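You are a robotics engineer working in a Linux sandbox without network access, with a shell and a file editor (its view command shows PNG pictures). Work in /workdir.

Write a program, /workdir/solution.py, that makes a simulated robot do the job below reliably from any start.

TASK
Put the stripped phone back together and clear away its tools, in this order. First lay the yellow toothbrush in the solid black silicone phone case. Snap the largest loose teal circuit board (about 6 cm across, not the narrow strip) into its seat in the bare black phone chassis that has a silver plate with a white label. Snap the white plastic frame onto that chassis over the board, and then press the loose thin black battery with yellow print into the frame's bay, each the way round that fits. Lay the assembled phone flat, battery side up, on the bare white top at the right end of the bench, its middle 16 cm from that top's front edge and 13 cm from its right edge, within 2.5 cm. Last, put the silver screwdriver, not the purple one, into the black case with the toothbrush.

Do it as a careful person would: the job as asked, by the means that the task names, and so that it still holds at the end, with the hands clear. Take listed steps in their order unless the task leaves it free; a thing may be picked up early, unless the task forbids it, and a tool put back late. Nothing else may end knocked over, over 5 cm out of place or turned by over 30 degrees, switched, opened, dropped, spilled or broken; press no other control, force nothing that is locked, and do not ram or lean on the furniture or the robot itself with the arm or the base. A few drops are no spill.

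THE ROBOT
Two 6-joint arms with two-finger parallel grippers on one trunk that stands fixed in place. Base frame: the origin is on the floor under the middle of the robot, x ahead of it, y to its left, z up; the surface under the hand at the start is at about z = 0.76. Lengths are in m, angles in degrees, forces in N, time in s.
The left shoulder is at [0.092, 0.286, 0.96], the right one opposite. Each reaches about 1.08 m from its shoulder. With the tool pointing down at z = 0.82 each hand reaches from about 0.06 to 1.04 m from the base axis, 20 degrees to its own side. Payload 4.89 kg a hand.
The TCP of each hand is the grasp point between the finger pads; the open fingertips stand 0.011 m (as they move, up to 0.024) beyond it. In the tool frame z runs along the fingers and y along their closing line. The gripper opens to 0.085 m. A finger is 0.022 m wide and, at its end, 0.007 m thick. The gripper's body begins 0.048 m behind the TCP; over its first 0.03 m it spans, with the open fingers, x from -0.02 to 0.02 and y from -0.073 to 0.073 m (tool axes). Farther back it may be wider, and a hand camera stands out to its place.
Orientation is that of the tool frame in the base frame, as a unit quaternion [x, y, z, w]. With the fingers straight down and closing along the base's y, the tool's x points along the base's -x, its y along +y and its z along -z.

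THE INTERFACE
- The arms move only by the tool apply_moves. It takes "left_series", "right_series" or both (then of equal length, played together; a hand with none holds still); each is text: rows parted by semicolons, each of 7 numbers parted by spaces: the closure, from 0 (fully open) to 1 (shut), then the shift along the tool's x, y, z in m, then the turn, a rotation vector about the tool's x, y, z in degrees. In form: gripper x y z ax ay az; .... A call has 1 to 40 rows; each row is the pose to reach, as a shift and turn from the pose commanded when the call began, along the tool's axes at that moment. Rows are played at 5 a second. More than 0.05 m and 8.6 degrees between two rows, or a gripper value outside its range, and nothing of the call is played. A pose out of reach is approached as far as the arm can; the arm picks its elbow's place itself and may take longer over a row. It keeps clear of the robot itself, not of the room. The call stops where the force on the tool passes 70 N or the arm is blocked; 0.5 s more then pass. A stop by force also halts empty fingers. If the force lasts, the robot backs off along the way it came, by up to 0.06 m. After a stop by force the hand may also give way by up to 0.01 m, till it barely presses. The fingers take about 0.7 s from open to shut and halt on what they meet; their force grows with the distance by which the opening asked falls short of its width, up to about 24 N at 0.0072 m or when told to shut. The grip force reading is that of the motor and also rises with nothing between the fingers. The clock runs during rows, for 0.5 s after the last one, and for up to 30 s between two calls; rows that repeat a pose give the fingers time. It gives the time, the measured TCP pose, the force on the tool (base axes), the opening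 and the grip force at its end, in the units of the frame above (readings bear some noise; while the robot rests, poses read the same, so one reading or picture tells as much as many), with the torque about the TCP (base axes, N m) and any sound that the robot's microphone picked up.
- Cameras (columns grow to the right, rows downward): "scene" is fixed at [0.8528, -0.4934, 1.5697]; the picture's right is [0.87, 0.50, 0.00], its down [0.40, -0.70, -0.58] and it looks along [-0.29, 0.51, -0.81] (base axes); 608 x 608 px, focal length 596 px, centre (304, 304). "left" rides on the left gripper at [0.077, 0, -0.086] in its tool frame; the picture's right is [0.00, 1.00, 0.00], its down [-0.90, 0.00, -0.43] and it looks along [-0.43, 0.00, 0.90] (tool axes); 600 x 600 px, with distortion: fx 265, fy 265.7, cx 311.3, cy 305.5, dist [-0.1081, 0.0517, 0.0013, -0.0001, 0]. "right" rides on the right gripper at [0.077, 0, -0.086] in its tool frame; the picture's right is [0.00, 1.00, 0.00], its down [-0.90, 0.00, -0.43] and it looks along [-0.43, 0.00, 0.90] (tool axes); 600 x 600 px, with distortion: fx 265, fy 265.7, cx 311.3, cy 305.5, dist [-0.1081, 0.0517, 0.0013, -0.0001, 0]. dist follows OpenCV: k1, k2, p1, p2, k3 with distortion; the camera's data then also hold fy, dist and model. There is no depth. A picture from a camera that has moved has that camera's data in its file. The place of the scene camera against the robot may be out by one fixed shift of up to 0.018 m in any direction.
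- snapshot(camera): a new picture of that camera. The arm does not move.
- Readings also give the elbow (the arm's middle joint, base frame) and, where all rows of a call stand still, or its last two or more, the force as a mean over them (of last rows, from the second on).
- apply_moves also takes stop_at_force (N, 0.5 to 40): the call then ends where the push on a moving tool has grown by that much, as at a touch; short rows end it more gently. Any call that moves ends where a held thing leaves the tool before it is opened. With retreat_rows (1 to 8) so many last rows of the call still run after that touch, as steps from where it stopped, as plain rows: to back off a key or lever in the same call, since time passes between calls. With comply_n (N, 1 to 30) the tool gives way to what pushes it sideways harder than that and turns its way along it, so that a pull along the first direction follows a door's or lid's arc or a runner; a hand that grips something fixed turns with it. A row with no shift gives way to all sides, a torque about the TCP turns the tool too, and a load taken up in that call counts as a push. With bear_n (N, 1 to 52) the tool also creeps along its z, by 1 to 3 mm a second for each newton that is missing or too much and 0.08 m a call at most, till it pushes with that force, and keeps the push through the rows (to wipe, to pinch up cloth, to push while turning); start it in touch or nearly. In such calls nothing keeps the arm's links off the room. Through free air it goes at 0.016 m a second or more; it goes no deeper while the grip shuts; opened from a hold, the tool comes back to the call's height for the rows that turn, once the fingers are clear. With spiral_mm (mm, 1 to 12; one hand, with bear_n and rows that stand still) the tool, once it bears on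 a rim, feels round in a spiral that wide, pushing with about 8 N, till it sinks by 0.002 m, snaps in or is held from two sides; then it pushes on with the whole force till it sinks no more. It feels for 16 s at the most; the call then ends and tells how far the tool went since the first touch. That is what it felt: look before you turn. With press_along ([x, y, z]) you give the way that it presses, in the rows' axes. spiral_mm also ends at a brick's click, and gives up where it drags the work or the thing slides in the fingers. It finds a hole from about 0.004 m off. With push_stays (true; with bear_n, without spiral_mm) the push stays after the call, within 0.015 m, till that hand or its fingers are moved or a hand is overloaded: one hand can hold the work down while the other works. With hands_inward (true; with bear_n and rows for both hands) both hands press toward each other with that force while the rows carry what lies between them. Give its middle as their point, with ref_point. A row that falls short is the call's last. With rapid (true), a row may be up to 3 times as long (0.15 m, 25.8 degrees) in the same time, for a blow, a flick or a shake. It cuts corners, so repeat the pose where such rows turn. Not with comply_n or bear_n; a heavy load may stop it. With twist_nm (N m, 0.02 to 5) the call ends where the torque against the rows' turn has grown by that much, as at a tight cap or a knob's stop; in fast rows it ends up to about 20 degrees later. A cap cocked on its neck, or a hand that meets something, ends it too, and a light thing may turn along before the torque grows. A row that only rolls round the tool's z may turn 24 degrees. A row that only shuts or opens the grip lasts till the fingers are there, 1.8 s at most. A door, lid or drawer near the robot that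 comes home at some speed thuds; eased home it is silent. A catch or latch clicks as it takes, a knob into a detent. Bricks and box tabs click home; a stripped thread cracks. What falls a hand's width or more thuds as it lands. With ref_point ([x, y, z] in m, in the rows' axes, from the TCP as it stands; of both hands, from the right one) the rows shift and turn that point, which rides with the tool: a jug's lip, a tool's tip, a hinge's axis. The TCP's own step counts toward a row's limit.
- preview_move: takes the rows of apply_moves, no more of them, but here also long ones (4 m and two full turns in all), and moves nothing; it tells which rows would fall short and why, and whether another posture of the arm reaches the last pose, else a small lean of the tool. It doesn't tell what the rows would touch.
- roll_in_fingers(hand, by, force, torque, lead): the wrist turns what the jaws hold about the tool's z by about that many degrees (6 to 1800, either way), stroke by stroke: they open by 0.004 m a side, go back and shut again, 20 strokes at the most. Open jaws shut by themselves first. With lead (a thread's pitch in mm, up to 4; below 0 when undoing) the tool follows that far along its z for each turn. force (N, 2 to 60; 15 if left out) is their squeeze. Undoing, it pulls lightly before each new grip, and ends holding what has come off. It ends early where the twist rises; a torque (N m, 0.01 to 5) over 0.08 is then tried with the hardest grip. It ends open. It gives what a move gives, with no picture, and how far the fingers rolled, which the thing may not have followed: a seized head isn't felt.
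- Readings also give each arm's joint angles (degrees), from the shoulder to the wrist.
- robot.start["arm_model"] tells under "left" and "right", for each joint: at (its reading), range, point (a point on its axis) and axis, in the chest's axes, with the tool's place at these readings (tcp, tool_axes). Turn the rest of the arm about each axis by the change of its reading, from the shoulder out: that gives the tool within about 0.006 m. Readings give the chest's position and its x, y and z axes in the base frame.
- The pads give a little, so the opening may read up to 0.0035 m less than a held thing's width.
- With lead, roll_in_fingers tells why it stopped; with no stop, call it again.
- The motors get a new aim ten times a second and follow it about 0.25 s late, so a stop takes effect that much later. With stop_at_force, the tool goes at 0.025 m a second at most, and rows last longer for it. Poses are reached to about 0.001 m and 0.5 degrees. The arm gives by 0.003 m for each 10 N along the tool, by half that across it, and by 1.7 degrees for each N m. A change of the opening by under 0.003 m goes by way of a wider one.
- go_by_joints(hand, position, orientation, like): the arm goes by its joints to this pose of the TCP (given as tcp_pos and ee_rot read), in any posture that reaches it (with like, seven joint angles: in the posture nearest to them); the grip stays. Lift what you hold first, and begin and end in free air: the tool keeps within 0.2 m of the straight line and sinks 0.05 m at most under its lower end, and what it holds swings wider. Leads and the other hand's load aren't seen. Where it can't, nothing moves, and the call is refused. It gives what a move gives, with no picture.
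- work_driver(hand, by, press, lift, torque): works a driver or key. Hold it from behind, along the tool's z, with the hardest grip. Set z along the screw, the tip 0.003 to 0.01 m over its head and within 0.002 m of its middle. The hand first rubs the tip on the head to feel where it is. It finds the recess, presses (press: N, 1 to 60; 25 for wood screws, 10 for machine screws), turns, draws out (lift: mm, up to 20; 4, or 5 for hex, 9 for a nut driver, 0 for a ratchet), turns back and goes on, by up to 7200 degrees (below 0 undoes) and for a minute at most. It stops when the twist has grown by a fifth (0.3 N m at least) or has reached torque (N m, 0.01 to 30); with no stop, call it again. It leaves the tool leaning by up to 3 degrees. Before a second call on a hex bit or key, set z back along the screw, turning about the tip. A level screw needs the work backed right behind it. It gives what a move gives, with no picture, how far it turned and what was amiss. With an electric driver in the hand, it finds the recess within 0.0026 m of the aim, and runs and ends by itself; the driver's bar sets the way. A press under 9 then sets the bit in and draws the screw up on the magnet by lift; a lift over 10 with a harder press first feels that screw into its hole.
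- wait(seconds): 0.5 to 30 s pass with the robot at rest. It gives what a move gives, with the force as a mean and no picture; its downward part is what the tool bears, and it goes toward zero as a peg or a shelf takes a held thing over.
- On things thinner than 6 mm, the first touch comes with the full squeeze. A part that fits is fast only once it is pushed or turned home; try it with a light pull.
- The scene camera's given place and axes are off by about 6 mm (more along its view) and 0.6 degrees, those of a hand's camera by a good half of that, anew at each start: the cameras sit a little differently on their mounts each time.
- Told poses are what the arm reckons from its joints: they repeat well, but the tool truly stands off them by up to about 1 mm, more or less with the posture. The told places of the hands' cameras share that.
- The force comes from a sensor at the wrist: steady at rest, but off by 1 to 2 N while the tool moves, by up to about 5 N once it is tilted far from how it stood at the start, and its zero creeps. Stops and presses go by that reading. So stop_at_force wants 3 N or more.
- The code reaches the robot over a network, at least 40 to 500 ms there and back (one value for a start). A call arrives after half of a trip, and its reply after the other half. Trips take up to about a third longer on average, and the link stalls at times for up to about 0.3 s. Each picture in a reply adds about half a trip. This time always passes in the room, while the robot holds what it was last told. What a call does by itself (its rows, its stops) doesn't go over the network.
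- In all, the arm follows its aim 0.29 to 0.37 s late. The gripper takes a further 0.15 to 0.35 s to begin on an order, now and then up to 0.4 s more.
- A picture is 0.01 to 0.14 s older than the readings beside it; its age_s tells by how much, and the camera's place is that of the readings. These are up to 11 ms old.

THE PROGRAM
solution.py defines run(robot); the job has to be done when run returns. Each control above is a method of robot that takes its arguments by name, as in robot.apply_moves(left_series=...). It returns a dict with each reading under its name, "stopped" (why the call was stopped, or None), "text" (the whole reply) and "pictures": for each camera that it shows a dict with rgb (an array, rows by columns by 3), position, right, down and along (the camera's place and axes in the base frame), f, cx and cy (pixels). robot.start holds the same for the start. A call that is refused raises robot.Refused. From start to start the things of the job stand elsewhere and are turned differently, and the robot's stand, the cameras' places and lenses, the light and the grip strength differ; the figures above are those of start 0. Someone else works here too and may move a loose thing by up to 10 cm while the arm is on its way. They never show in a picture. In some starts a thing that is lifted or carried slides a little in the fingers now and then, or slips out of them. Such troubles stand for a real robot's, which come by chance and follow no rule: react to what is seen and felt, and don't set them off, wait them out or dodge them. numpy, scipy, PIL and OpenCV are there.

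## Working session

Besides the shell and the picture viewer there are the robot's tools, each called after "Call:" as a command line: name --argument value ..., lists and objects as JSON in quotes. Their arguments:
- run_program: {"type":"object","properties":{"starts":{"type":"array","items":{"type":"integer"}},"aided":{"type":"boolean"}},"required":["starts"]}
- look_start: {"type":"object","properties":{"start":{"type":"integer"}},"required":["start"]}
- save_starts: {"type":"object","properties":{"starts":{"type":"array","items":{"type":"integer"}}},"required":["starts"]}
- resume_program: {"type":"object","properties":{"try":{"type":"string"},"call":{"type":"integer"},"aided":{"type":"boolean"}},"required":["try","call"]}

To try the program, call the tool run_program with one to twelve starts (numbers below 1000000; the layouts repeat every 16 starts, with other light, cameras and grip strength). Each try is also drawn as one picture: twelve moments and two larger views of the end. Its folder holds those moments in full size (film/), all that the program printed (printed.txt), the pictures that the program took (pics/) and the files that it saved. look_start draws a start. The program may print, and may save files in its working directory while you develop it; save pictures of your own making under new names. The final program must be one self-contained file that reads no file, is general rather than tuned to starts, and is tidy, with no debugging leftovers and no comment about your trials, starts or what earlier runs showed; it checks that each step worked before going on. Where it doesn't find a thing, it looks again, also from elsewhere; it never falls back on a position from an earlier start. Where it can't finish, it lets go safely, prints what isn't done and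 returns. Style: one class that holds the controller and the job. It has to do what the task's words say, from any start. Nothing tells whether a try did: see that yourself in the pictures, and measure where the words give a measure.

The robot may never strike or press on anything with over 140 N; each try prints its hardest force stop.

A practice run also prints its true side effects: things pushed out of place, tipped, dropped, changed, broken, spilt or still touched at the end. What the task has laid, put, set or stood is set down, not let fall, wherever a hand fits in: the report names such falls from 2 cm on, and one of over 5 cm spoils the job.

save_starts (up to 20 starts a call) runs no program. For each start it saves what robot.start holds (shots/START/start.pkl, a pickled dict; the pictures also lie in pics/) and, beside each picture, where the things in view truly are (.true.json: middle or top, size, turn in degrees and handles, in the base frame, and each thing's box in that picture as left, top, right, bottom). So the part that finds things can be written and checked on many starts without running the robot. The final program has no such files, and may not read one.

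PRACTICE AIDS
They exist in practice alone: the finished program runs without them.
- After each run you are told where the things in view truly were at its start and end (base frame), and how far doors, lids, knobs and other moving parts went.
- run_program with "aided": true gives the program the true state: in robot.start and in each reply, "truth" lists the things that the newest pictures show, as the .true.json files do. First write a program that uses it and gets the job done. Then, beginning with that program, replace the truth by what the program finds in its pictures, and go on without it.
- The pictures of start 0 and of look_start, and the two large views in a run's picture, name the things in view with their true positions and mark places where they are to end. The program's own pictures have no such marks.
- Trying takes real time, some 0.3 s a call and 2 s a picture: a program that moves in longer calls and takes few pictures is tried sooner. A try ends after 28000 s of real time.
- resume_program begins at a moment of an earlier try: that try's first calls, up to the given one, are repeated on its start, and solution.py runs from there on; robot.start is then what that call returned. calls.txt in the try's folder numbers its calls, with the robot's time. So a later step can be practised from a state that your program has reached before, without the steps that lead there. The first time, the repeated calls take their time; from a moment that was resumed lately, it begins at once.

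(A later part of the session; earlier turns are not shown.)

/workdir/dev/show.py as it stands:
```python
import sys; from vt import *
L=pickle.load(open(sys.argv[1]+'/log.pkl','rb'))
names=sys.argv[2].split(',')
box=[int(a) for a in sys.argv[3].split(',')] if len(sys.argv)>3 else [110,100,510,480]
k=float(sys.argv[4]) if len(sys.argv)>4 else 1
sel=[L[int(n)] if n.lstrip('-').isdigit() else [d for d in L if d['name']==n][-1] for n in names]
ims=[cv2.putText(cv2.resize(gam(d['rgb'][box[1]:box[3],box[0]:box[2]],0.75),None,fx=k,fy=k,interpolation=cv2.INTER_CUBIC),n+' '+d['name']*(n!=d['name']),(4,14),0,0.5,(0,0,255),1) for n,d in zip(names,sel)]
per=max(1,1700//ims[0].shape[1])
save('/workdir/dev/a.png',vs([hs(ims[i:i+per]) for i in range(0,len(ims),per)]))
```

```bash
cd /workdir && grep -n -m3 -B13 -A3 "The board was lost" runs/023_start1009/dev.txt | cut -c1-200; grep -B2 "The board was lost" runs/023_start1009/dev.txt | grep " c" | awk '{print $7, $16,$20,$21,$22}' | paste - - ; echo; for r in runs/021_start*; do grep -A9 -m1 "TRY board" $r/dev.txt | grep " c" | sed -n '4,7p' | awk '{printf "%s/%s/%s  ", $7,$16,$20}'; echo; done
```

```text
134-LOCATED chassis  743.36  156.19 -0.06 yaw  -90.60 tilt 0.1 seen 1.00 score 0.91
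135- sight board  634.37   72.26 -0.00 yaw  -91.15 tilt 0.0 seen 0.95 score 0.90
136-   c82 188 l 688.7 71.0 tip 41.0 yaw -1.2 gap -0.7 -0.1 -0.3 0.0 w 85.1 Fz 0.0 g 0.1
137-  P32 c83 inspect
138- sight board  633.72   72.22 -0.02 yaw  -91.09 tilt 0.0 seen 1.00 score 0.92
139-LOCATED board  633.72   72.22 -0.02 yaw  -91.09 tilt 0.0 seen 1.00 score 0.92
140-TRY board sides
141-   c84 191 l 637.6 72.4 tip 41.5 yaw -1.1 gap -0.1 0.3 0.2 -0.1 w 85.1 Fz -0.3 g 0.1
142-   c85 193 l 637.6 72.3 tip 34.0 yaw -1.1 gap -0.1 0.1 0.0 -0.0 w 62.4 Fz 0.0 g 0.1
143-   c86 196 l 637.7 72.1 tip 6.9 yaw -1.1 gap -0.0 -0.0 -0.2 -0.1 w 62.4 Fz 0.4 g 0.0 6.0
144-   c87 199 l 637.7 72.3 tip 2.7 yaw -1.1 gap -0.0 0.2 7.6 -0.0 w 62.4 Fz 0.9 g 0.3 3.0 TOUCH
145-   c88 201 l 638.0 72.3 tip 2.4 yaw -1.1 gap 0.3 0.0 1.3 -0.1 w 55.7 Fz 3.1 g 1.2
146-   c89 203 l 637.9 72.2 tip 20.8 yaw -1.2 gap 0.2 -0.1 -0.3 -0.1 w 55.7 Fz 0.0 g 0.1
147:The board was lost.
148-PICK board False
149-   c90 205 l 637.7 72.2 tip 32.7 yaw -1.2 gap -0.0 -0.1 0.2 -0.1 w 55.7 Fz -0.1 g 0.0
150-   c91 207 l 688.3 70.9 tip 32.2 yaw -1.1 gap -0.3 -0.1 0.0 -0.2 w 55.0 Fz 0.2 g 0.0
151-   c92 209 l 688.3 70.9 tip 41.4 yaw -1.0 gap -0.2 -0.1 0.1 0.4 w 85.1 Fz 0.0 g 0.0
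152-  P33 c93 inspect
153- sight board  633.99   69.68 -0.01 yaw  -91.05 tilt 0.0 seen 1.00 score 0.91
154-LOCATED board  633.99   69.68 -0.01 yaw  -91.05 tilt 0.0 seen 1.00 score 0.91
155-TRY board sides
156-   c94 212 l 638.0 69.5 tip 41.2 yaw -1.0 gap 0.0 -0.1 -0.1 0.4 w 85.1 Fz 0.2 g 0.2
157-   c95 214 l 638.1 69.5 tip 33.7 yaw -1.0 gap 0.1 -0.1 -0.2 -0.2 w 62.4 Fz -0.1 g 0.1
158-   c96 217 l 638.3 69.5 tip 7.2 yaw -1.1 gap 0.3 -0.1 0.1 -0.1 w 62.4 Fz 0.2 g 0.0 6.0
159-   c97 220 l 638.1 69.8 tip 2.8 yaw -1.1 gap 0.0 0.2 7.6 -0.1 w 62.4 Fz 0.9 g 0.3 3.0 TOUCH
160-   c98 222 l 638.3 69.9 tip 2.5 yaw -1.1 gap 0.2 0.1 1.3 -0.1 w 55.7 Fz 2.9 g 0.7
161-   c99 225 l 638.0 69.8 tip 20.5 yaw -1.1 gap -0.1 0.0 -0.7 0.0 w 55.7 Fz 0.0 g 0.1
162:The board was lost.
163-PICK board False
164-   c100 227 l 638.0 70.0 tip 32.7 yaw -1.1 gap -0.1 0.2 -0.1 -0.0 w 55.7 Fz 0.0 g 0.1
165-   c101 228 l 688.0 68.3 tip 32.5 yaw -0.9 gap -0.6 -0.3 0.2 0.3 w 55.7 Fz 0.0 g 0.0
166-   c102 231 l 688.0 68.3 tip 41.6 yaw -0.8 gap -0.5 -0.2 0.2 0.2 w 85.1 Fz 0.3 g 0.0
167-  P34 c103 inspect
168-TRUE main circuit board [0.641, 0.079, 0.761] -91.0 -> [0.641, 0.076, 0.761] -91.0 tilt 0 
169- sight board  634.33   66.96 -0.09 yaw  -90.98 tilt 0.0 seen 1.00 score 0.91
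170-LOCATED board  634.33   66.96 -0.09 yaw  -90.98 tilt 0.0 seen 1.00 score 0.91
171-TRY board ends
172-   c104 237 l 634.5 71.3 tip 41.1 yaw 89.0 gap 0.6 0.3 -0.2 0.1 w 85.1 Fz 0.0 g 0.0
173-   c105 239 l 634.5 71.3 tip 33.3 yaw 89.1 gap 0.4 0.3 -0.2 0.1 w 61.1 Fz 0.0 g 0.0
174-   c106 242 l 633.6 70.7 tip 7.4 yaw 89.0 gap -0.3 -0.3 0.4 0.1 w 61.1 Fz 0.6 g 0.0 6.0
175-   c107 245 l 633.6 70.8 tip 2.3 yaw 89.1 gap -0.2 -0.1 7.2 0.1 w 61.1 Fz 1.2 g 0.2 3.0 TOUCH
176-   c108 247 l 634.4 70.7 tip 2.2 yaw 89.1 gap 0.8 -0.1 1.7 0.0 w 52.8 Fz 4.1 g 1.5
177-   c109 250 l 634.1 70.7 tip 20.3 yaw 89.1 gap 0.5 -0.1 -0.2 -0.1 w 52.5 Fz -0.3 g 0.1
178:The board was lost.
179-PICK board False
180-   c110 251 l 634.5 70.7 tip 31.7 yaw 89.1 gap 0.8 -0.1 -0.2 -0.1 w 52.5 Fz -0.6 g 0.0
181-   c111 256 l 688.6 66.2 tip 31.7 yaw -1.1 gap -0.3 0.2 0.0 -0.1 w 52.5 Fz 0.3 g 0.1
2.4 55.7 1.2  	20.8 55.7 0.1  
2.5 55.7 0.7  	20.5 55.7 0.1  
2.2 52.8 1.5  	20.3 52.5 0.1  
2.4 52.8 1.5  	20.5 52.5 0.1  
2.6 55.7 1.1  	20.5 55.7 0.1  
2.6 55.7 1.2  	21.5 55.7 0.0  
2.3 52.8 1.5  	20.1 52.5 0.1  
2.2 52.8 1.6  	20.7 52.5 0.1  
2.4 55.7 1.3  	20.9 55.0 0.1  
2.5 55.7 0.9  	21.0 55.7 0.1  
2.1 52.8 1.0  	20.6 52.5 0.1  
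2.3 52.8 1.0  	20.5 52.5 0.0  

-0.1/62.4/0.1  0.1/56.8/5.6  18.6/56.8/6.4  //  
0.5/62.3/0.0  0.7/57.1/5.1  19.6/57.1/5.7  //  
0.4/62.5/0.0  0.3/57.0/6.3  19.3/57.0/6.9  //  
0.2/61.1/0.2  0.2/54.9/7.4  18.9/54.9/7.3  //  
0.3/62.4/0.5  0.5/57.3/5.6  18.7/57.3/5.5  //  
0.1/61.2/0.6  0.2/54.8/7.6  18.6/54.8/7.0  //  
-0.2/62.4/0.0  -0.3/56.8/3.8  18.8/56.8/4.2  //  
0.1/62.4/0.4  0.2/56.8/8.0  18.4/56.8/7.4  //  
-0.0/62.4/0.3  -0.2/56.8/4.9  18.7/56.8/4.3  //  
0.2/62.4/0.5  0.3/57.1/6.0  18.8/57.1/4.5  //  
0.2/62.3/0.2  0.5/56.9/12.1  18.9/56.9/11.7  //  
-0.2/62.3/0.3  -0.1/56.8/4.4  18.9/56.8/4.3  //  
```

```bash
cd /workdir && sed -n 96,135p runs/023_start1009/dev.txt | cut -c1-170; grep -h calib runs/023_start1009/dev.txt; grep -h "calib" runs/021*/dev.txt | cut -c1-100; python3 dev/show.py runs/023_start1009 23,24,25,26,31,32
```

```text
   c53 114 r 761.7 -99.5 tip 8.2 yaw 50.9 gap 0.2 0.5 15.4 0.3 w 10.2 Fz 1.3 g 31.7 3.0 TOUCH
   c54 116 r 761.6 -99.4 tip 8.8 yaw 50.9 gap -0.1 0.1 0.0 0.0 w 28.2 Fz 0.5 g 0.1
   c55 118 r 761.8 -99.8 tip 36.7 yaw 50.9 gap 0.1 -0.3 -0.1 0.0 w 28.2 Fz -0.9 g 0.2
   c56 120 r 782.8 -55.2 tip 61.6 yaw 50.4 gap 0.4 -0.5 0.2 -0.0 w 28.2 Fz -0.3 g 0.0
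   c57 122 r 782.8 -55.2 tip 74.5 yaw 50.3 gap 0.3 -0.3 0.1 -0.4 w 85.1 Fz -0.3 g 0.2
  P21 c58 inspect
TRUE toothbrush [0.752, -0.112, 0.812] 52.0 -> [0.752, -0.111, 0.775] 52.0 tilt 2 
 sight case  756.88  -85.19 -0.62 yaw  140.51 tilt 1.8 seen 1.00 score 0.85
LOCATED case  756.88  -85.19 -0.62 yaw  140.51 tilt 1.8 seen 1.00 score 0.85
   c59 125 r 779.4 -78.8 tip 74.1 yaw 50.7 gap 0.4 -0.1 -0.2 -0.2 w 85.1 Fz -0.1 g 0.0
  P22 c60 inspect
 sight toothbrush  755.32 -106.58  0.02 yaw  -38.23 tilt 0.0 seen 1.00 score 0.84
LOCATED toothbrush  755.32 -106.58  0.02 yaw  -38.23 tilt 0.0 seen 1.00 score 0.84
Done: lay the toothbrush in the case
   c61 131 r 779.8 -79.5 tip 239.3 yaw 50.7 gap 0.4 -0.7 0.0 -0.1 w 85.1 Fz -0.8 g 0.0
   c62 136 r 419.2 -499.8 tip 237.3 yaw -0.2 gap -0.8 0.2 -2.0 -0.2 w 85.1 Fz -0.1 g 0.2
   c63 141 l 631.4 -16.0 tip 138.9 yaw -0.0 gap -0.6 0.0 -0.4 -0.1 w 85.1 Fz 0.2 g 0.0
   c64 145 l 642.8 -48.8 tip 54.5 yaw -70.0 gap -1.2 0.1 0.2 0.1 w 85.1 Fz 0.0 g 0.1
  P23 c65 calibrate
   c66 150 l 691.5 -15.6 tip 54.3 yaw -0.1 gap -0.5 0.4 0.0 -0.3 w 85.1 Fz 0.1 g 0.2
  P24 c67 calibrate
   c68 153 l 641.3 -15.8 tip 53.7 yaw -0.0 gap -0.7 0.2 -0.6 0.0 w 85.1 Fz 0.0 g 0.0
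  P25 c69 calibrate
   c70 158 l 643.9 17.3 tip 54.3 yaw 70.0 gap -0.1 0.4 0.0 0.0 w 85.1 Fz -0.1 g 0.1
  P26 c71 calibrate
calib left [-7.49 -0.06 -0.63] [-0.07  0.18  0.09] 0.0006 0.102
   c72 164 l 605.2 218.8 tip 139.3 yaw 0.1 gap -0.5 -0.1 0.0 0.2 w 85.1 Fz 0.1 g 0.2
  P27 c73 survey
   c74 168 l 795.5 218.7 tip 138.7 yaw 0.1 gap -0.2 -0.3 -0.6 0.2 w 85.1 Fz -0.1 g 0.0
  P28 c75 survey
   c76 172 l 795.0 48.5 tip 138.6 yaw -0.1 gap -0.9 -0.5 -0.7 -0.2 w 85.1 Fz 0.3 g 0.1
  P29 c77 survey
   c78 175 l 604.9 49.1 tip 139.9 yaw -0.1 gap -1.0 0.2 0.6 -0.2 w 85.1 Fz -0.3 g 0.0
  P30 c79 survey
 sight chassis  743.14  155.83 -0.05 yaw  -90.61 tilt 0.1 seen 1.00 score 0.96
   c80 182 l 798.3 155.5 tip 41.1 yaw -0.6 gap 0.2 0.3 -0.2 -0.1 w 85.1 Fz 0.1 g 0.0
  P31 c81 inspect
 sight chassis  743.36  156.19 -0.06 yaw  -90.60 tilt 0.1 seen 1.00 score 0.91
LOCATED chassis  743.36  156.19 -0.06 yaw  -90.60 tilt 0.1 seen 1.00 score 0.91
 sight board  634.37   72.26 -0.00 yaw  -91.15 tilt 0.0 seen 0.95 score 0.90
  P1 c6 calibrate
  P2 c8 calibrate
  P3 c10 calibrate
  P4 c12 calibrate
calib right [-0.99 -2.06  0.05] [-0.24  0.26 -0.27] 0.0034 0.068
  P23 c65 calibrate
  P24 c67 calibrate
  P25 c69 calibrate
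  P26 c71 calibrate
calib left [-7.49 -0.06 -0.63] [-0.07  0.18  0.09] 0.0006 0.102
  P1 c6 calibrate
  P2 c8 calibrate
  P3 c10 calibrate
  P4 c12 calibrate
calib right [-0.99  2.25 -4.2 ] [-0.09  0.19 -0.17] 0.0012 0.077
  P24 c67 calibrate
  P25 c69 calibrate
  P26 c71 calibrate
  P27 c73 calibrate
calib left [-1.16  1.28  2.92] [-0.13  0.18 -0.17] 0.0036 0.107
  P1 c6 calibrate
  P2 c8 calibrate
  P3 c10 calibrate
  P4 c12 calibrate
calib right [  4.55   3.47 -10.03] [-0.16 -0.06 -0.02] 0.0055 0.091
  P22 c63 calibrate
  P23 c65 calibrate
  P24 c67 calibrate
  P25 c69 calibrate
calib left [ 2.81 -2.49 -6.4 ] [-0.52 -0.28 -0.03] 0.005 0.099
  P1 c7 calibrate
  P2 c9 calibrate
  P3 c11 calibrate
  P4 c13 calibrate
calib right [-5.21 -1.34  8.6 ] [-0.02  0.11 -0.1 ] 0.0026 0.046
  P23 c66 calibrate
  P24 c68 calibrate
  P25 c70 calibrate
  P26 c72 calibrate
calib left [ 0.18 -3.69  2.07] [-0.16  0.21 -0.23] 0.0026 0.068
  P1 c7 calibrate
  P2 c9 calibrate
  P3 c11 calibrate
  P4 c13 calibrate
calib right [-1.86  1.38 -3.75] [-0.21  0.09 -0.1 ] 0.0063 0.067
  P25 c70 calibrate
  P26 c72 calibrate
  P27 c74 calibrate
  P28 c76 calibrate
calib left [0.45 0.34 2.25] [-0.06  0.06 -0.04] 0.0031 0.057
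  P1 c6 calibrate
  P2 c8 calibrate
  P3 c10 calibrate
  P4 c12 calibrate
calib right [1.39 2.07 0.21] [-0.02  0.36 -0.35] 0.0038 0.095
  P23 c65 calibrate
  P24 c67 calibrate
  P25 c69 calibrate
  P26 c71 calibrate
calib left [ 1.53 -1.84 -5.69] [ 0.12 -0.36 -0.24] 0.006 0.108
  P1 c6 calibrate
  P2 c8 calibrate
  P3 c10 calibrate
  P4 c12 calibrate
calib right [ 0.53  0.34 -0.68] [ 0.01  0.29 -0.34] -0.0004 0.144
  P21 c61 calibrate
  P22 c63 calibrate
  P23 c65 calibrate
  P24 c67 calibrate
calib left [-0.55 -0.25 -1.6 ] [-0.14  0.47 -0.01] 0.0029 0.107
  P1 c6 calibrate
  P2 c8 calibrate
  P3 c10 calibrate
  P4 c12 calibrate
calib right [1.2  4.33 1.69] [-0.01  0.19 -0.33] 0.0029 0.112
  P21 c61 calibrate
  P22 c63 calibrate
  P23 c65 calibrate
  P24 c67 calibrate
calib left [ 1.19  1.72 -1.91] [ 0.09 -0.12 -0.09] 0.0026 0.1
  P1 c6 calibrate
  P2 c8 calibrate
  P3 c10 calibrate
  P4 c12 calibrate
calib right [ 0.26 -1.62  2.03] [-0.28  0.02 -0.33] 0.0016 0.069
  P29 c88 calibrate
  P30 c90 calibrate
  P31 c92 calibrate
  P32 c94 calibrate
calib left [ 0.99  1.34 -4.37] [-0.22 -0.23  0.06] 0.0032 0.097
  P1 c6 calibrate
  P2 c8 calibrate
  P3 c10 calibrate
  P4 c12 calibrate
calib right [1.03 0.2  3.33] [-0.32  0.21  0.05] 0.0038 0.086
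  P25 c69 calibrate
  P26 c71 calibrate
  P27 c73 calibrate
  P28 c75 calibrate
calib left [-0.11  3.3   3.14] [ 0.06 -0.25  0.17] 0.0028 0.066
  P1 c6 calibrate
  P2 c8 calibrate
  P3 c10 calibrate
  P4 c12 calibrate
calib right [-0.06 -1.12 -6.56] [ 0.15 -0.07 -0.67] 0.0048 0.099
  P21 c61 calibrate
  P22 c63 calibrate
  P23 c65 calibrate
  P24 c67 calibrate
calib left [ 0.57  2.66 -6.53] [-0.23 -0.11  0.08] 0.006 0.077
  P1 c7 calibrate
  P2 c9 calibrate
  P3 c11 calibrate
  P4 c13 calibrate
calib right [ 0.96 -3.25 -0.89] [-0.3  -0.08  0.34] 0.003 0.057
  P25 c79 calibrate
  P26 c81 calibrate
  P27 c83 calibrate
  P28 c85 calibrate
calib left [ 1.77 -3.78  1.91] [-0.49 -0.41  0.43] 0.001 0.125
  P1 c6 calibrate
  P2 c8 calibrate
  P3 c10 calibrate
  P4 c12 calibrate
calib right [ 4.15 -0.8  -4.84] [-0.06 -0.04  0.73] 0.0034 0.077
  P23 c65 calibrate
  P24 c67 calibrate
  P25 c69 calibrate
  P26 c71 calibrate
calib left [-1.16 -0.52  3.82] [ 0.44  0.02 -0.21] 0.0027 0.098
```

View /workdir/dev/a.png

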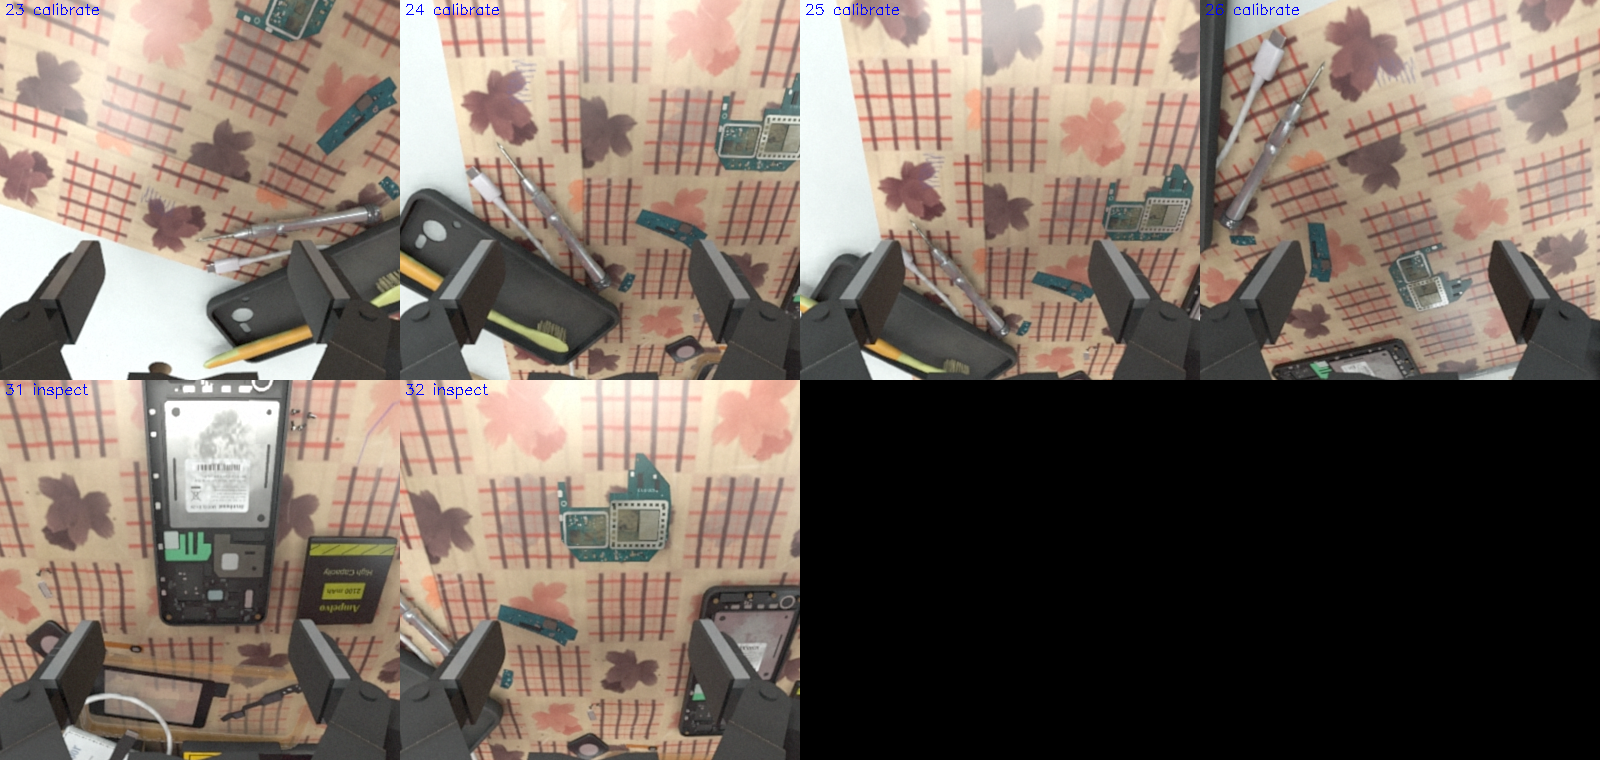

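```bash
cd /workdir; ls; cat src/3_vision*
```

```text
__pycache__
build.sh
dev
pics
runs
shots
solution.py
src
start0
    # ---------------------------------------------------------------- geometry

    @staticmethod
    def pose(x, y, z, yaw):
        """A level pose as a 4 x 4 matrix; yaw in degrees."""
        matrix = np.eye(4)
        matrix[:3, :3] = Rotation.from_euler("z", yaw, degrees=True).as_matrix()
        matrix[:3, 3] = x, y, z
        return matrix

    @staticmethod
    def yaw(pose):
        return math.degrees(math.atan2(pose[1, 0] - pose[0, 1], pose[0, 0] + pose[1, 1]))

    @staticmethod
    def tilt(pose):
        return math.degrees(math.acos(min(1.0, pose[2, 2])))

    @staticmethod
    def wrap(angle):
        return (angle + 180.0) % 360.0 - 180.0

    @staticmethod
    def fold(angle):
        """The same line's direction within a quarter turn of straight ahead."""
        return (angle + 90.0) % 180.0 - 90.0

    @staticmethod
    def direction(angle):
        return np.array([math.cos(math.radians(angle)), math.sin(math.radians(angle))])

    @staticmethod
    def apart(first, second):
        """The level distance between two poses."""
        return float(np.linalg.norm(first[:2, 3] - second[:2, 3]))

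    def level(self, pose, z=TABLE):
        return self.pose(pose[0, 3], pose[1, 3], z, self.yaw(pose))

    @staticmethod
    def apply(pose, points):
        return np.asarray(points, float) @ pose[:3, :3].T + pose[:3, 3]

    @staticmethod
    def nudged(pose, change):
        """The pose shifted by change[:3] and turned about its own origin by change[3:], in base axes."""
        result = pose.copy()
        result[:3, :3] = Rotation.from_rotvec(change[3:6]).as_matrix() @ pose[:3, :3]
        result[:3, 3] += change[:3]
        return result

    @staticmethod
    def difference(start, end):
        """The change that nudges one pose into another."""
        return np.r_[end[:3, 3] - start[:3, 3], Rotation.from_matrix(end[:3, :3] @ start[:3, :3].T).as_rotvec()]

    @staticmethod
    def corners(kind, numbers):
        """The corners of an outline, in m."""
        if kind == "box":
            left, bottom, right, top, r = numbers
            centres = ((right - r, top - r), (left + r, top - r), (left + r, bottom + r), (right - r, bottom + r))
            numbers = [(x + r * math.cos(a), y + r * math.sin(a)) for k, (x, y) in enumerate(centres)
                       for a in np.linspace(k * math.pi / 2, (k + 1) * math.pi / 2, 7)]
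        elif kind == "rod":
            numbers = [(r, y) for y, r in numbers] + [(-r, y) for y, r in numbers[::-1]]
        return np.array(list(numbers) + ([] if kind == "line" else [numbers[0]]), float) * MM

    def edge_model(self, pieces, tolerance=0.45, spacing=1.2 * MM):
        """Points along the outlines of a thing's pieces, with their outward normals, heights and contrasts."""
        rows = []
        for piece in pieces:
            seat, _, shape = piece.rpartition(": ")
            x, y, z = np.array(SEATS[seat] if seat else (0, 0, 0)) * MM
            for kind, numbers, upper, lower, contrast in SHAPES[shape]:
                corners = self.corners(kind, numbers) + (x, y)
                sides = np.diff(corners, axis=0)
                lengths = np.linalg.norm(sides, axis=1)
                ends = np.cumsum(lengths)
                for s in np.arange(spacing / 2, ends[-1], spacing):
                    k = np.searchsorted(ends, s)
                    along = sides[k] / lengths[k]
                    point = corners[k + 1] - along * (ends[k] - s)
                    rows.append([*point, z + upper * MM, z + lower * MM, along[1], -along[0], ends[-1], *contrast])
        rows = np.array(rows)
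        return SimpleNamespace(xy=rows[:, :2], upper=rows[:, 2], lower=rows[:, 3], worth=rows[:, 6] ** -0.5,
                               normal=np.c_[rows[:, 4:6], np.zeros(len(rows))], contrast=rows[:, 7:],
                               hole=np.all(rows[:, 7:] == CLEAR, axis=1), tolerance=tolerance * MM)

    # ---------------------------------------------------------------- pictures

    @staticmethod
    def finger_length(width):
        """How far the fingertips stand beyond the TCP at this opening; they swing on a linkage."""
        return math.sqrt(0.0575 ** 2 - (width / 2 - 0.0055) ** 2) - 0.0333

    def make_view(self, picture, tool, width, correction):
        """A picture with its corrected camera and a mask of what the gripper leaves free."""
        rgb = cv2.GaussianBlur(np.asarray(picture["rgb"], np.float32), (0, 0), 0.6)
        view = SimpleNamespace(told=picture, rgb=rgb)
        self.correct(view, correction)
        view.free = np.zeros(rgb.shape[:2], np.uint8)
        view.free[4:-4, 4:-4] = 1
        tip, half = self.finger_length(width), width / 2
        self.mask_box(view, tool, (-0.03, 0.022), (-0.04, 0.04), (-0.06, -0.045))
        for xs, ys, zs in (((-0.013, 0.013), (half - 0.001, half + 0.01), (-0.03, tip + MM)),
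                           ((-0.02, 0.018), (half + 0.002, half + 0.03), (-0.05, tip - 0.03)),
                           ((-0.02, 0.02), (min(half, 0.028), 0.075), (-0.06, tip - 0.045))):
            self.mask_box(view, tool, xs, ys, zs)
            self.mask_box(view, tool, xs, np.negative(ys), zs)
        view.free[int(0.84 * len(rgb)):] = 0
        return view

    @staticmethod
    def correct(view, correction):
        """Set the view's camera from the told one and a correction (shift, turn, focal scale)."""
        told = view.told
        axes = Rotation.from_matrix(np.column_stack([told["right"], told["down"], told["along"]]))
        view.position = np.asarray(told["position"]) + axes.apply(correction[:3])
        view.axes = (axes * Rotation.from_rotvec(correction[3:6])).as_matrix()
        view.focal = np.array([told["f"], told.get("fy", told["f"])]) * (1 + correction[6])
        view.centre = np.array([told["cx"], told["cy"]])
        view.dist = np.asarray(told.get("dist", np.zeros(5)), float)

    def mask_box(self, view, pose, xs, ys, zs):
        """Mark what a box hides in the view."""
        grid = np.stack(np.meshgrid(*(np.linspace(*span, 3) for span in (xs, ys, zs))), -1).reshape(-1, 3)
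        pixels = self.project(view, self.apply(pose, grid))
        cv2.fillConvexPoly(view.free, cv2.convexHull(np.round(pixels).astype(np.int32)), 0)

    @staticmethod
    def project(view, points):
        local = (points - view.position) @ view.axes
        depth = np.maximum(local[..., 2], 1e-3)
        x, y = np.clip(local[..., 0] / depth, -2, 2), np.clip(local[..., 1] / depth, -2, 2)
        k1, k2, p1, p2, k3 = view.dist
        r2 = x * x + y * y
        radial = 1 + r2 * (k1 + r2 * (k2 + r2 * k3))
        bent = np.stack([x * radial + 2 * p1 * x * y + p2 * (r2 + 2 * x * x),
                         y * radial + p1 * (r2 + 2 * y * y) + 2 * p2 * x * y], -1)
        return bent * view.focal + view.centre

    @staticmethod
    def on_table(view, pixels):
        """Where the rays through these pixels meet the table."""
        matrix = np.array([[view.focal[0], 0, view.centre[0]], [0, view.focal[1], view.centre[1]], [0, 0, 1]])
        flat = cv2.undistortPointsIter(np.asarray(pixels, float).reshape(-1, 1, 2), matrix, view.dist, None, None,
                                       (cv2.TERM_CRITERIA_COUNT, 12, 0)).reshape(-1, 2)
        rays = np.c_[flat, np.ones(len(flat))] @ view.axes.T
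        return view.position + rays * ((TABLE - view.position[2]) / rays[:, 2:])

    @staticmethod
    def sample(image, pixels, smooth=True):
        return cv2.remap(image, pixels.astype(np.float32), None, cv2.INTER_LINEAR if smooth else cv2.INTER_NEAREST)

    def top_view(self, view, centre, count, pitch, z):
        """The plane at height z as seen from above: log colours, where they are valid, and each cell's place."""
        steps = (np.arange(count) - count // 2) * pitch
        x, y = np.meshgrid(centre[0] + steps, centre[1] + steps)
        places = np.stack([x, y, np.full_like(x, z)], -1)
        pixels = self.project(view, places)
        blur = 0.4 * pitch * view.focal[0] / (view.position[2] - z)
        rgb = cv2.GaussianBlur(view.rgb, (0, 0), blur) if blur > 0.6 else view.rgb
        valid = cv2.erode(self.sample(view.free, pixels, False), np.ones((5, 5), np.uint8)) > 0
        return np.log(self.sample(rgb, pixels) + 12.0), valid, places

    # ---------------------------------------------------------------- finding things by their edges

    def fit(self, view, model, guess, slack=3 * MM, lift=0.3 * MM, lean=0.2):
        """Fit a model's pose to the edges near a guess.

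        slack is how far off the guess may be; lift (m) and lean (degrees) say how freely height and tilt may
        change.  The result has the pose, the share of the edges in sight (seen) and the share of those that were
        found (score).
        """
        prior = 1 / np.array([0.05, 0.05, lift, math.radians(lean), math.radians(lean), 1.0])
        steps = np.diag([1e-5] * 3 + [1e-4] * 3)
        scale = view.focal[0] / np.linalg.norm(guess[:3, 3] - view.position)
        widest, finest = max(slack * scale, 2.5), max(2 * model.tolerance * scale, 2.0)
        change = np.zeros(6)
        for reach in np.maximum([widest, widest, widest / 2, widest / 3, 0, 0], finest):
            edges = self.edges_near(view, model, self.nudged(guess, change), reach)
            use = edges.found
            poses = [self.nudged(guess, change + step) for step in steps]
            moved = [self.project(view, self.apply(pose, edges.points[use])) - edges.pixels[use] for pose in poses]
            slopes = np.sum(np.array(moved) * edges.across[use], 2).T / np.diag(steps)
            offsets, step = edges.offset[use], np.zeros(6)
            for _ in range(6):
                weight = edges.weight[use] / (1 + ((offsets - slopes @ step) / (0.25 * reach)) ** 2) / reach ** 2
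                step = np.linalg.solve(slopes.T @ (slopes * weight[:, None]) + np.diag(prior ** 2),
                                       slopes.T @ (weight * offsets) - prior ** 2 * change)
            change += step
        pose = self.nudged(guess, change)
        edges = self.edges_near(view, model, pose, finest + 0.5)
        hits = edges.found & edges.aligned & (np.abs(edges.offset) < finest / 2)
        score = model.worth[hits].sum() / max(model.worth[edges.visible].sum(), 0.2 * model.worth.sum())
        return SimpleNamespace(pose=pose, seen=edges.visible.mean(), score=score, view=view, model=model)

    def edges_near(self, view, model, pose, reach):
        """For each model point, the strongest fitting edge within reach pixels across its outline."""
        eye = (view.position - pose[:3, 3]) @ pose[:3, :3]
        facing = np.sum((eye[:2] - model.xy) * model.normal[:, :2], 1) > 0
        points = np.c_[model.xy, np.where(facing != model.hole, model.lower, model.upper)]
        pixels = self.project(view, self.apply(pose, points))
        along = self.project(view, self.apply(pose, points + 1e-4 * np.cross([0, 0, 1], model.normal))) - pixels
        along /= np.linalg.norm(along, axis=1, keepdims=True) + 1e-12
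        across = np.c_[-along[:, 1], along[:, 0]]
        offsets = np.arange(-math.ceil(2 * reach) - 3, math.ceil(2 * reach) + 4) / 2
        line = pixels[:, None] + offsets[:, None] * across[:, None]
        visible = self.sample(view.free, line[:, len(offsets) // 2 - 4:len(offsets) // 2 + 5], False).all(1)
        colours = np.array([self.sample(view.rgb, line + k * along[:, None]) for k in (-1, 0, 1)]) + 12.0
        colours = np.log(colours) if reach > 4 else colours / colours.mean((0, 2), keepdims=True)
        before, middle, after = np.einsum("snkc,nc->snk", colours, model.contrast)
        profile = (before + middle + after) / 3
        drop = profile[:, :-4] - profile[:, 4:]
        inner, left, right = drop[:, 1:-1], drop[:, :-2], drop[:, 2:]
        peaks = (inner >= left) & (inner > right) & (inner > 0.04)
        merit = peaks * np.sqrt(np.maximum(inner, 0)) * np.exp(-0.5 * (offsets[3:-3] / reach) ** 2)
        rows, best = np.arange(len(points)), merit.argmax(1)
        a, b, c = left[rows, best], inner[rows, best], right[rows, best]
        offset = offsets[3:-3][best] + 0.25 * (a - c) / np.minimum(a - 2 * b + c, -1e-6)
        aligned = np.abs(after - before)[rows, best + 3] < 0.55 * b
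        return SimpleNamespace(points=points, pixels=pixels, across=across, offset=offset, aligned=aligned,
                               visible=visible, found=visible & peaks.any(1),
                               weight=np.clip(b / 0.25, 0, 1) * np.where(aligned, 1.0, 0.2))

    def proposals(self, view, model, count=6):
        """Likely poses of a model that lies on the table, from how well the edge directions agree."""
        size, centre = 256, self.on_table(view, [view.centre - (0, 20)])[0]
        pitch = float(np.clip((view.position[2] - TABLE) / 130, 1.3 * MM, 2.4 * MM))
        log, valid, places = self.top_view(view, centre, size, pitch, TABLE + np.median(model.upper))
        channels = []
        for contrast in np.unique(model.contrast, axis=0):
            plane = cv2.GaussianBlur(log @ contrast.astype(np.float32), (0, 0), 0.8)
            slope = (cv2.Sobel(plane, -1, 1, 0) + 1j * cv2.Sobel(plane, -1, 0, 1)) / 8
            field = -slope / np.sqrt(np.abs(slope) ** 2 + 0.03 ** 2) * valid
            channels.append((np.all(model.contrast == contrast, axis=1), fft.fft2(field.astype(np.complex64))))
        points = (model.xy[:, 0] + 1j * model.xy[:, 1]) / pitch
        normals = model.normal[:, 0] + 1j * model.normal[:, 1]
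        turns = int(np.clip(2 * math.pi * np.abs(points).max() / 1.5, 60, 180))
        best, best_yaw = np.full((size, size), -1.0), np.zeros((size, size))
        for angle in np.arange(turns) * 2 * math.pi / turns:
            turned = points * np.exp(1j * angle)
            rows, columns = np.round(turned.imag).astype(int) % size, np.round(turned.real).astype(int) % size
            total = 0
            for members, spectrum in channels:
                template = np.zeros((size, size), np.complex64)
                np.add.at(template, (rows[members], columns[members]), normals[members] * np.exp(1j * angle))
                total = total + spectrum * np.conj(fft.fft2(template))
            agreement = fft.ifft2(total).real / len(points)
            best_yaw[agreement > best] = math.degrees(angle)
            best = np.maximum(best, agreement)
        found = []
        for _ in range(count):
            row, column = np.unravel_index(best.argmax(), best.shape)
            found.append(self.pose(*places[row, column, :2], TABLE, self.wrap(best_yaw[row, column])))
            best[max(row - 4, 0):row + 5, max(column - 4, 0):column + 5] = -1
        return found

    # ---------------------------------------------------------------- calibration

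    def common_points(self, first, second):
        """Pixels of the same spots of the tablecloth in two views."""
        centre = np.mean([self.on_table(view, [view.centre - (0, 60)])[0] for view in (first, second)], 0)
        pitch, images, masks = 0.6 * MM, [], []
        for view in (first, second):
            log, valid, places = self.top_view(view, centre, 500, pitch, TABLE)
            detail = cv2.GaussianBlur(log.mean(2), (0, 0), 0.6) - cv2.GaussianBlur(log.mean(2), (0, 0), 6)
            detail /= np.sqrt(cv2.GaussianBlur(detail ** 2, (0, 0), 10) + 1e-3)
            images.append(np.clip(128 + 50 * detail * valid, 0, 255).astype(np.uint8))
            masks.append(valid & (log[..., 0] - log[..., 2] > 0.12))
        shared = cv2.erode(cv2.morphologyEx((masks[0] & masks[1]).astype(np.uint8), cv2.MORPH_CLOSE, np.ones((7, 7))),
                           np.ones((17, 17)))
        start = cv2.goodFeaturesToTrack(images[0], 300, 0.03, 10, mask=shared, blockSize=9)
        if start is None:
            return np.zeros((0, 2)), np.zeros((0, 2))
        flow = dict(winSize=(21, 21), maxLevel=2)
        there, followed, error = cv2.calcOpticalFlowPyrLK(images[0], images[1], start, None, **flow)
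        back = cv2.calcOpticalFlowPyrLK(images[1], images[0], there, None, **flow)[0]
        good = (followed[:, 0] > 0) & (error[:, 0] < 22) & (np.linalg.norm(back - start, axis=2)[:, 0] < 0.3)
        return tuple(self.project(view, places[0, 0] + np.pad(cells[good, 0] * pitch, ((0, 0), (0, 1))))
                     for view, cells in ((first, start), (second, there)))

    def solve_camera(self, views):
        """The camera correction that makes the views agree on the cloth, and the misfit that is left."""
        spread = np.array([5 * MM] * 3 + [math.radians(0.6)] * 3 + [0.002])
        pairs = [(a, b) for k, a in enumerate(views) for b in views[k + 1:]]
        scaled = np.zeros(7)

        def misfit(values):
            for view in views:
                self.correct(view, values * spread)
            gaps = [(self.on_table(a, pa) - self.on_table(b, pb))[:, :2].ravel() / MM for a, b, pa, pb in spots]
            return np.concatenate(gaps + [0.1 * values] * 20)

        for tolerance in (0.6, 0.2):
            spots = [(a, b, *self.common_points(a, b)) for a, b in pairs]
            spots = [spot for spot in spots if len(spot[2]) >= 8]
            scaled = least_squares(misfit, scaled, loss="cauchy", f_scale=tolerance).x
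            error = np.median(np.abs(misfit(scaled))) * MM
        return scaled * spread, error if sum(len(spot[2]) for spot in spots) >= 200 else math.inf
```

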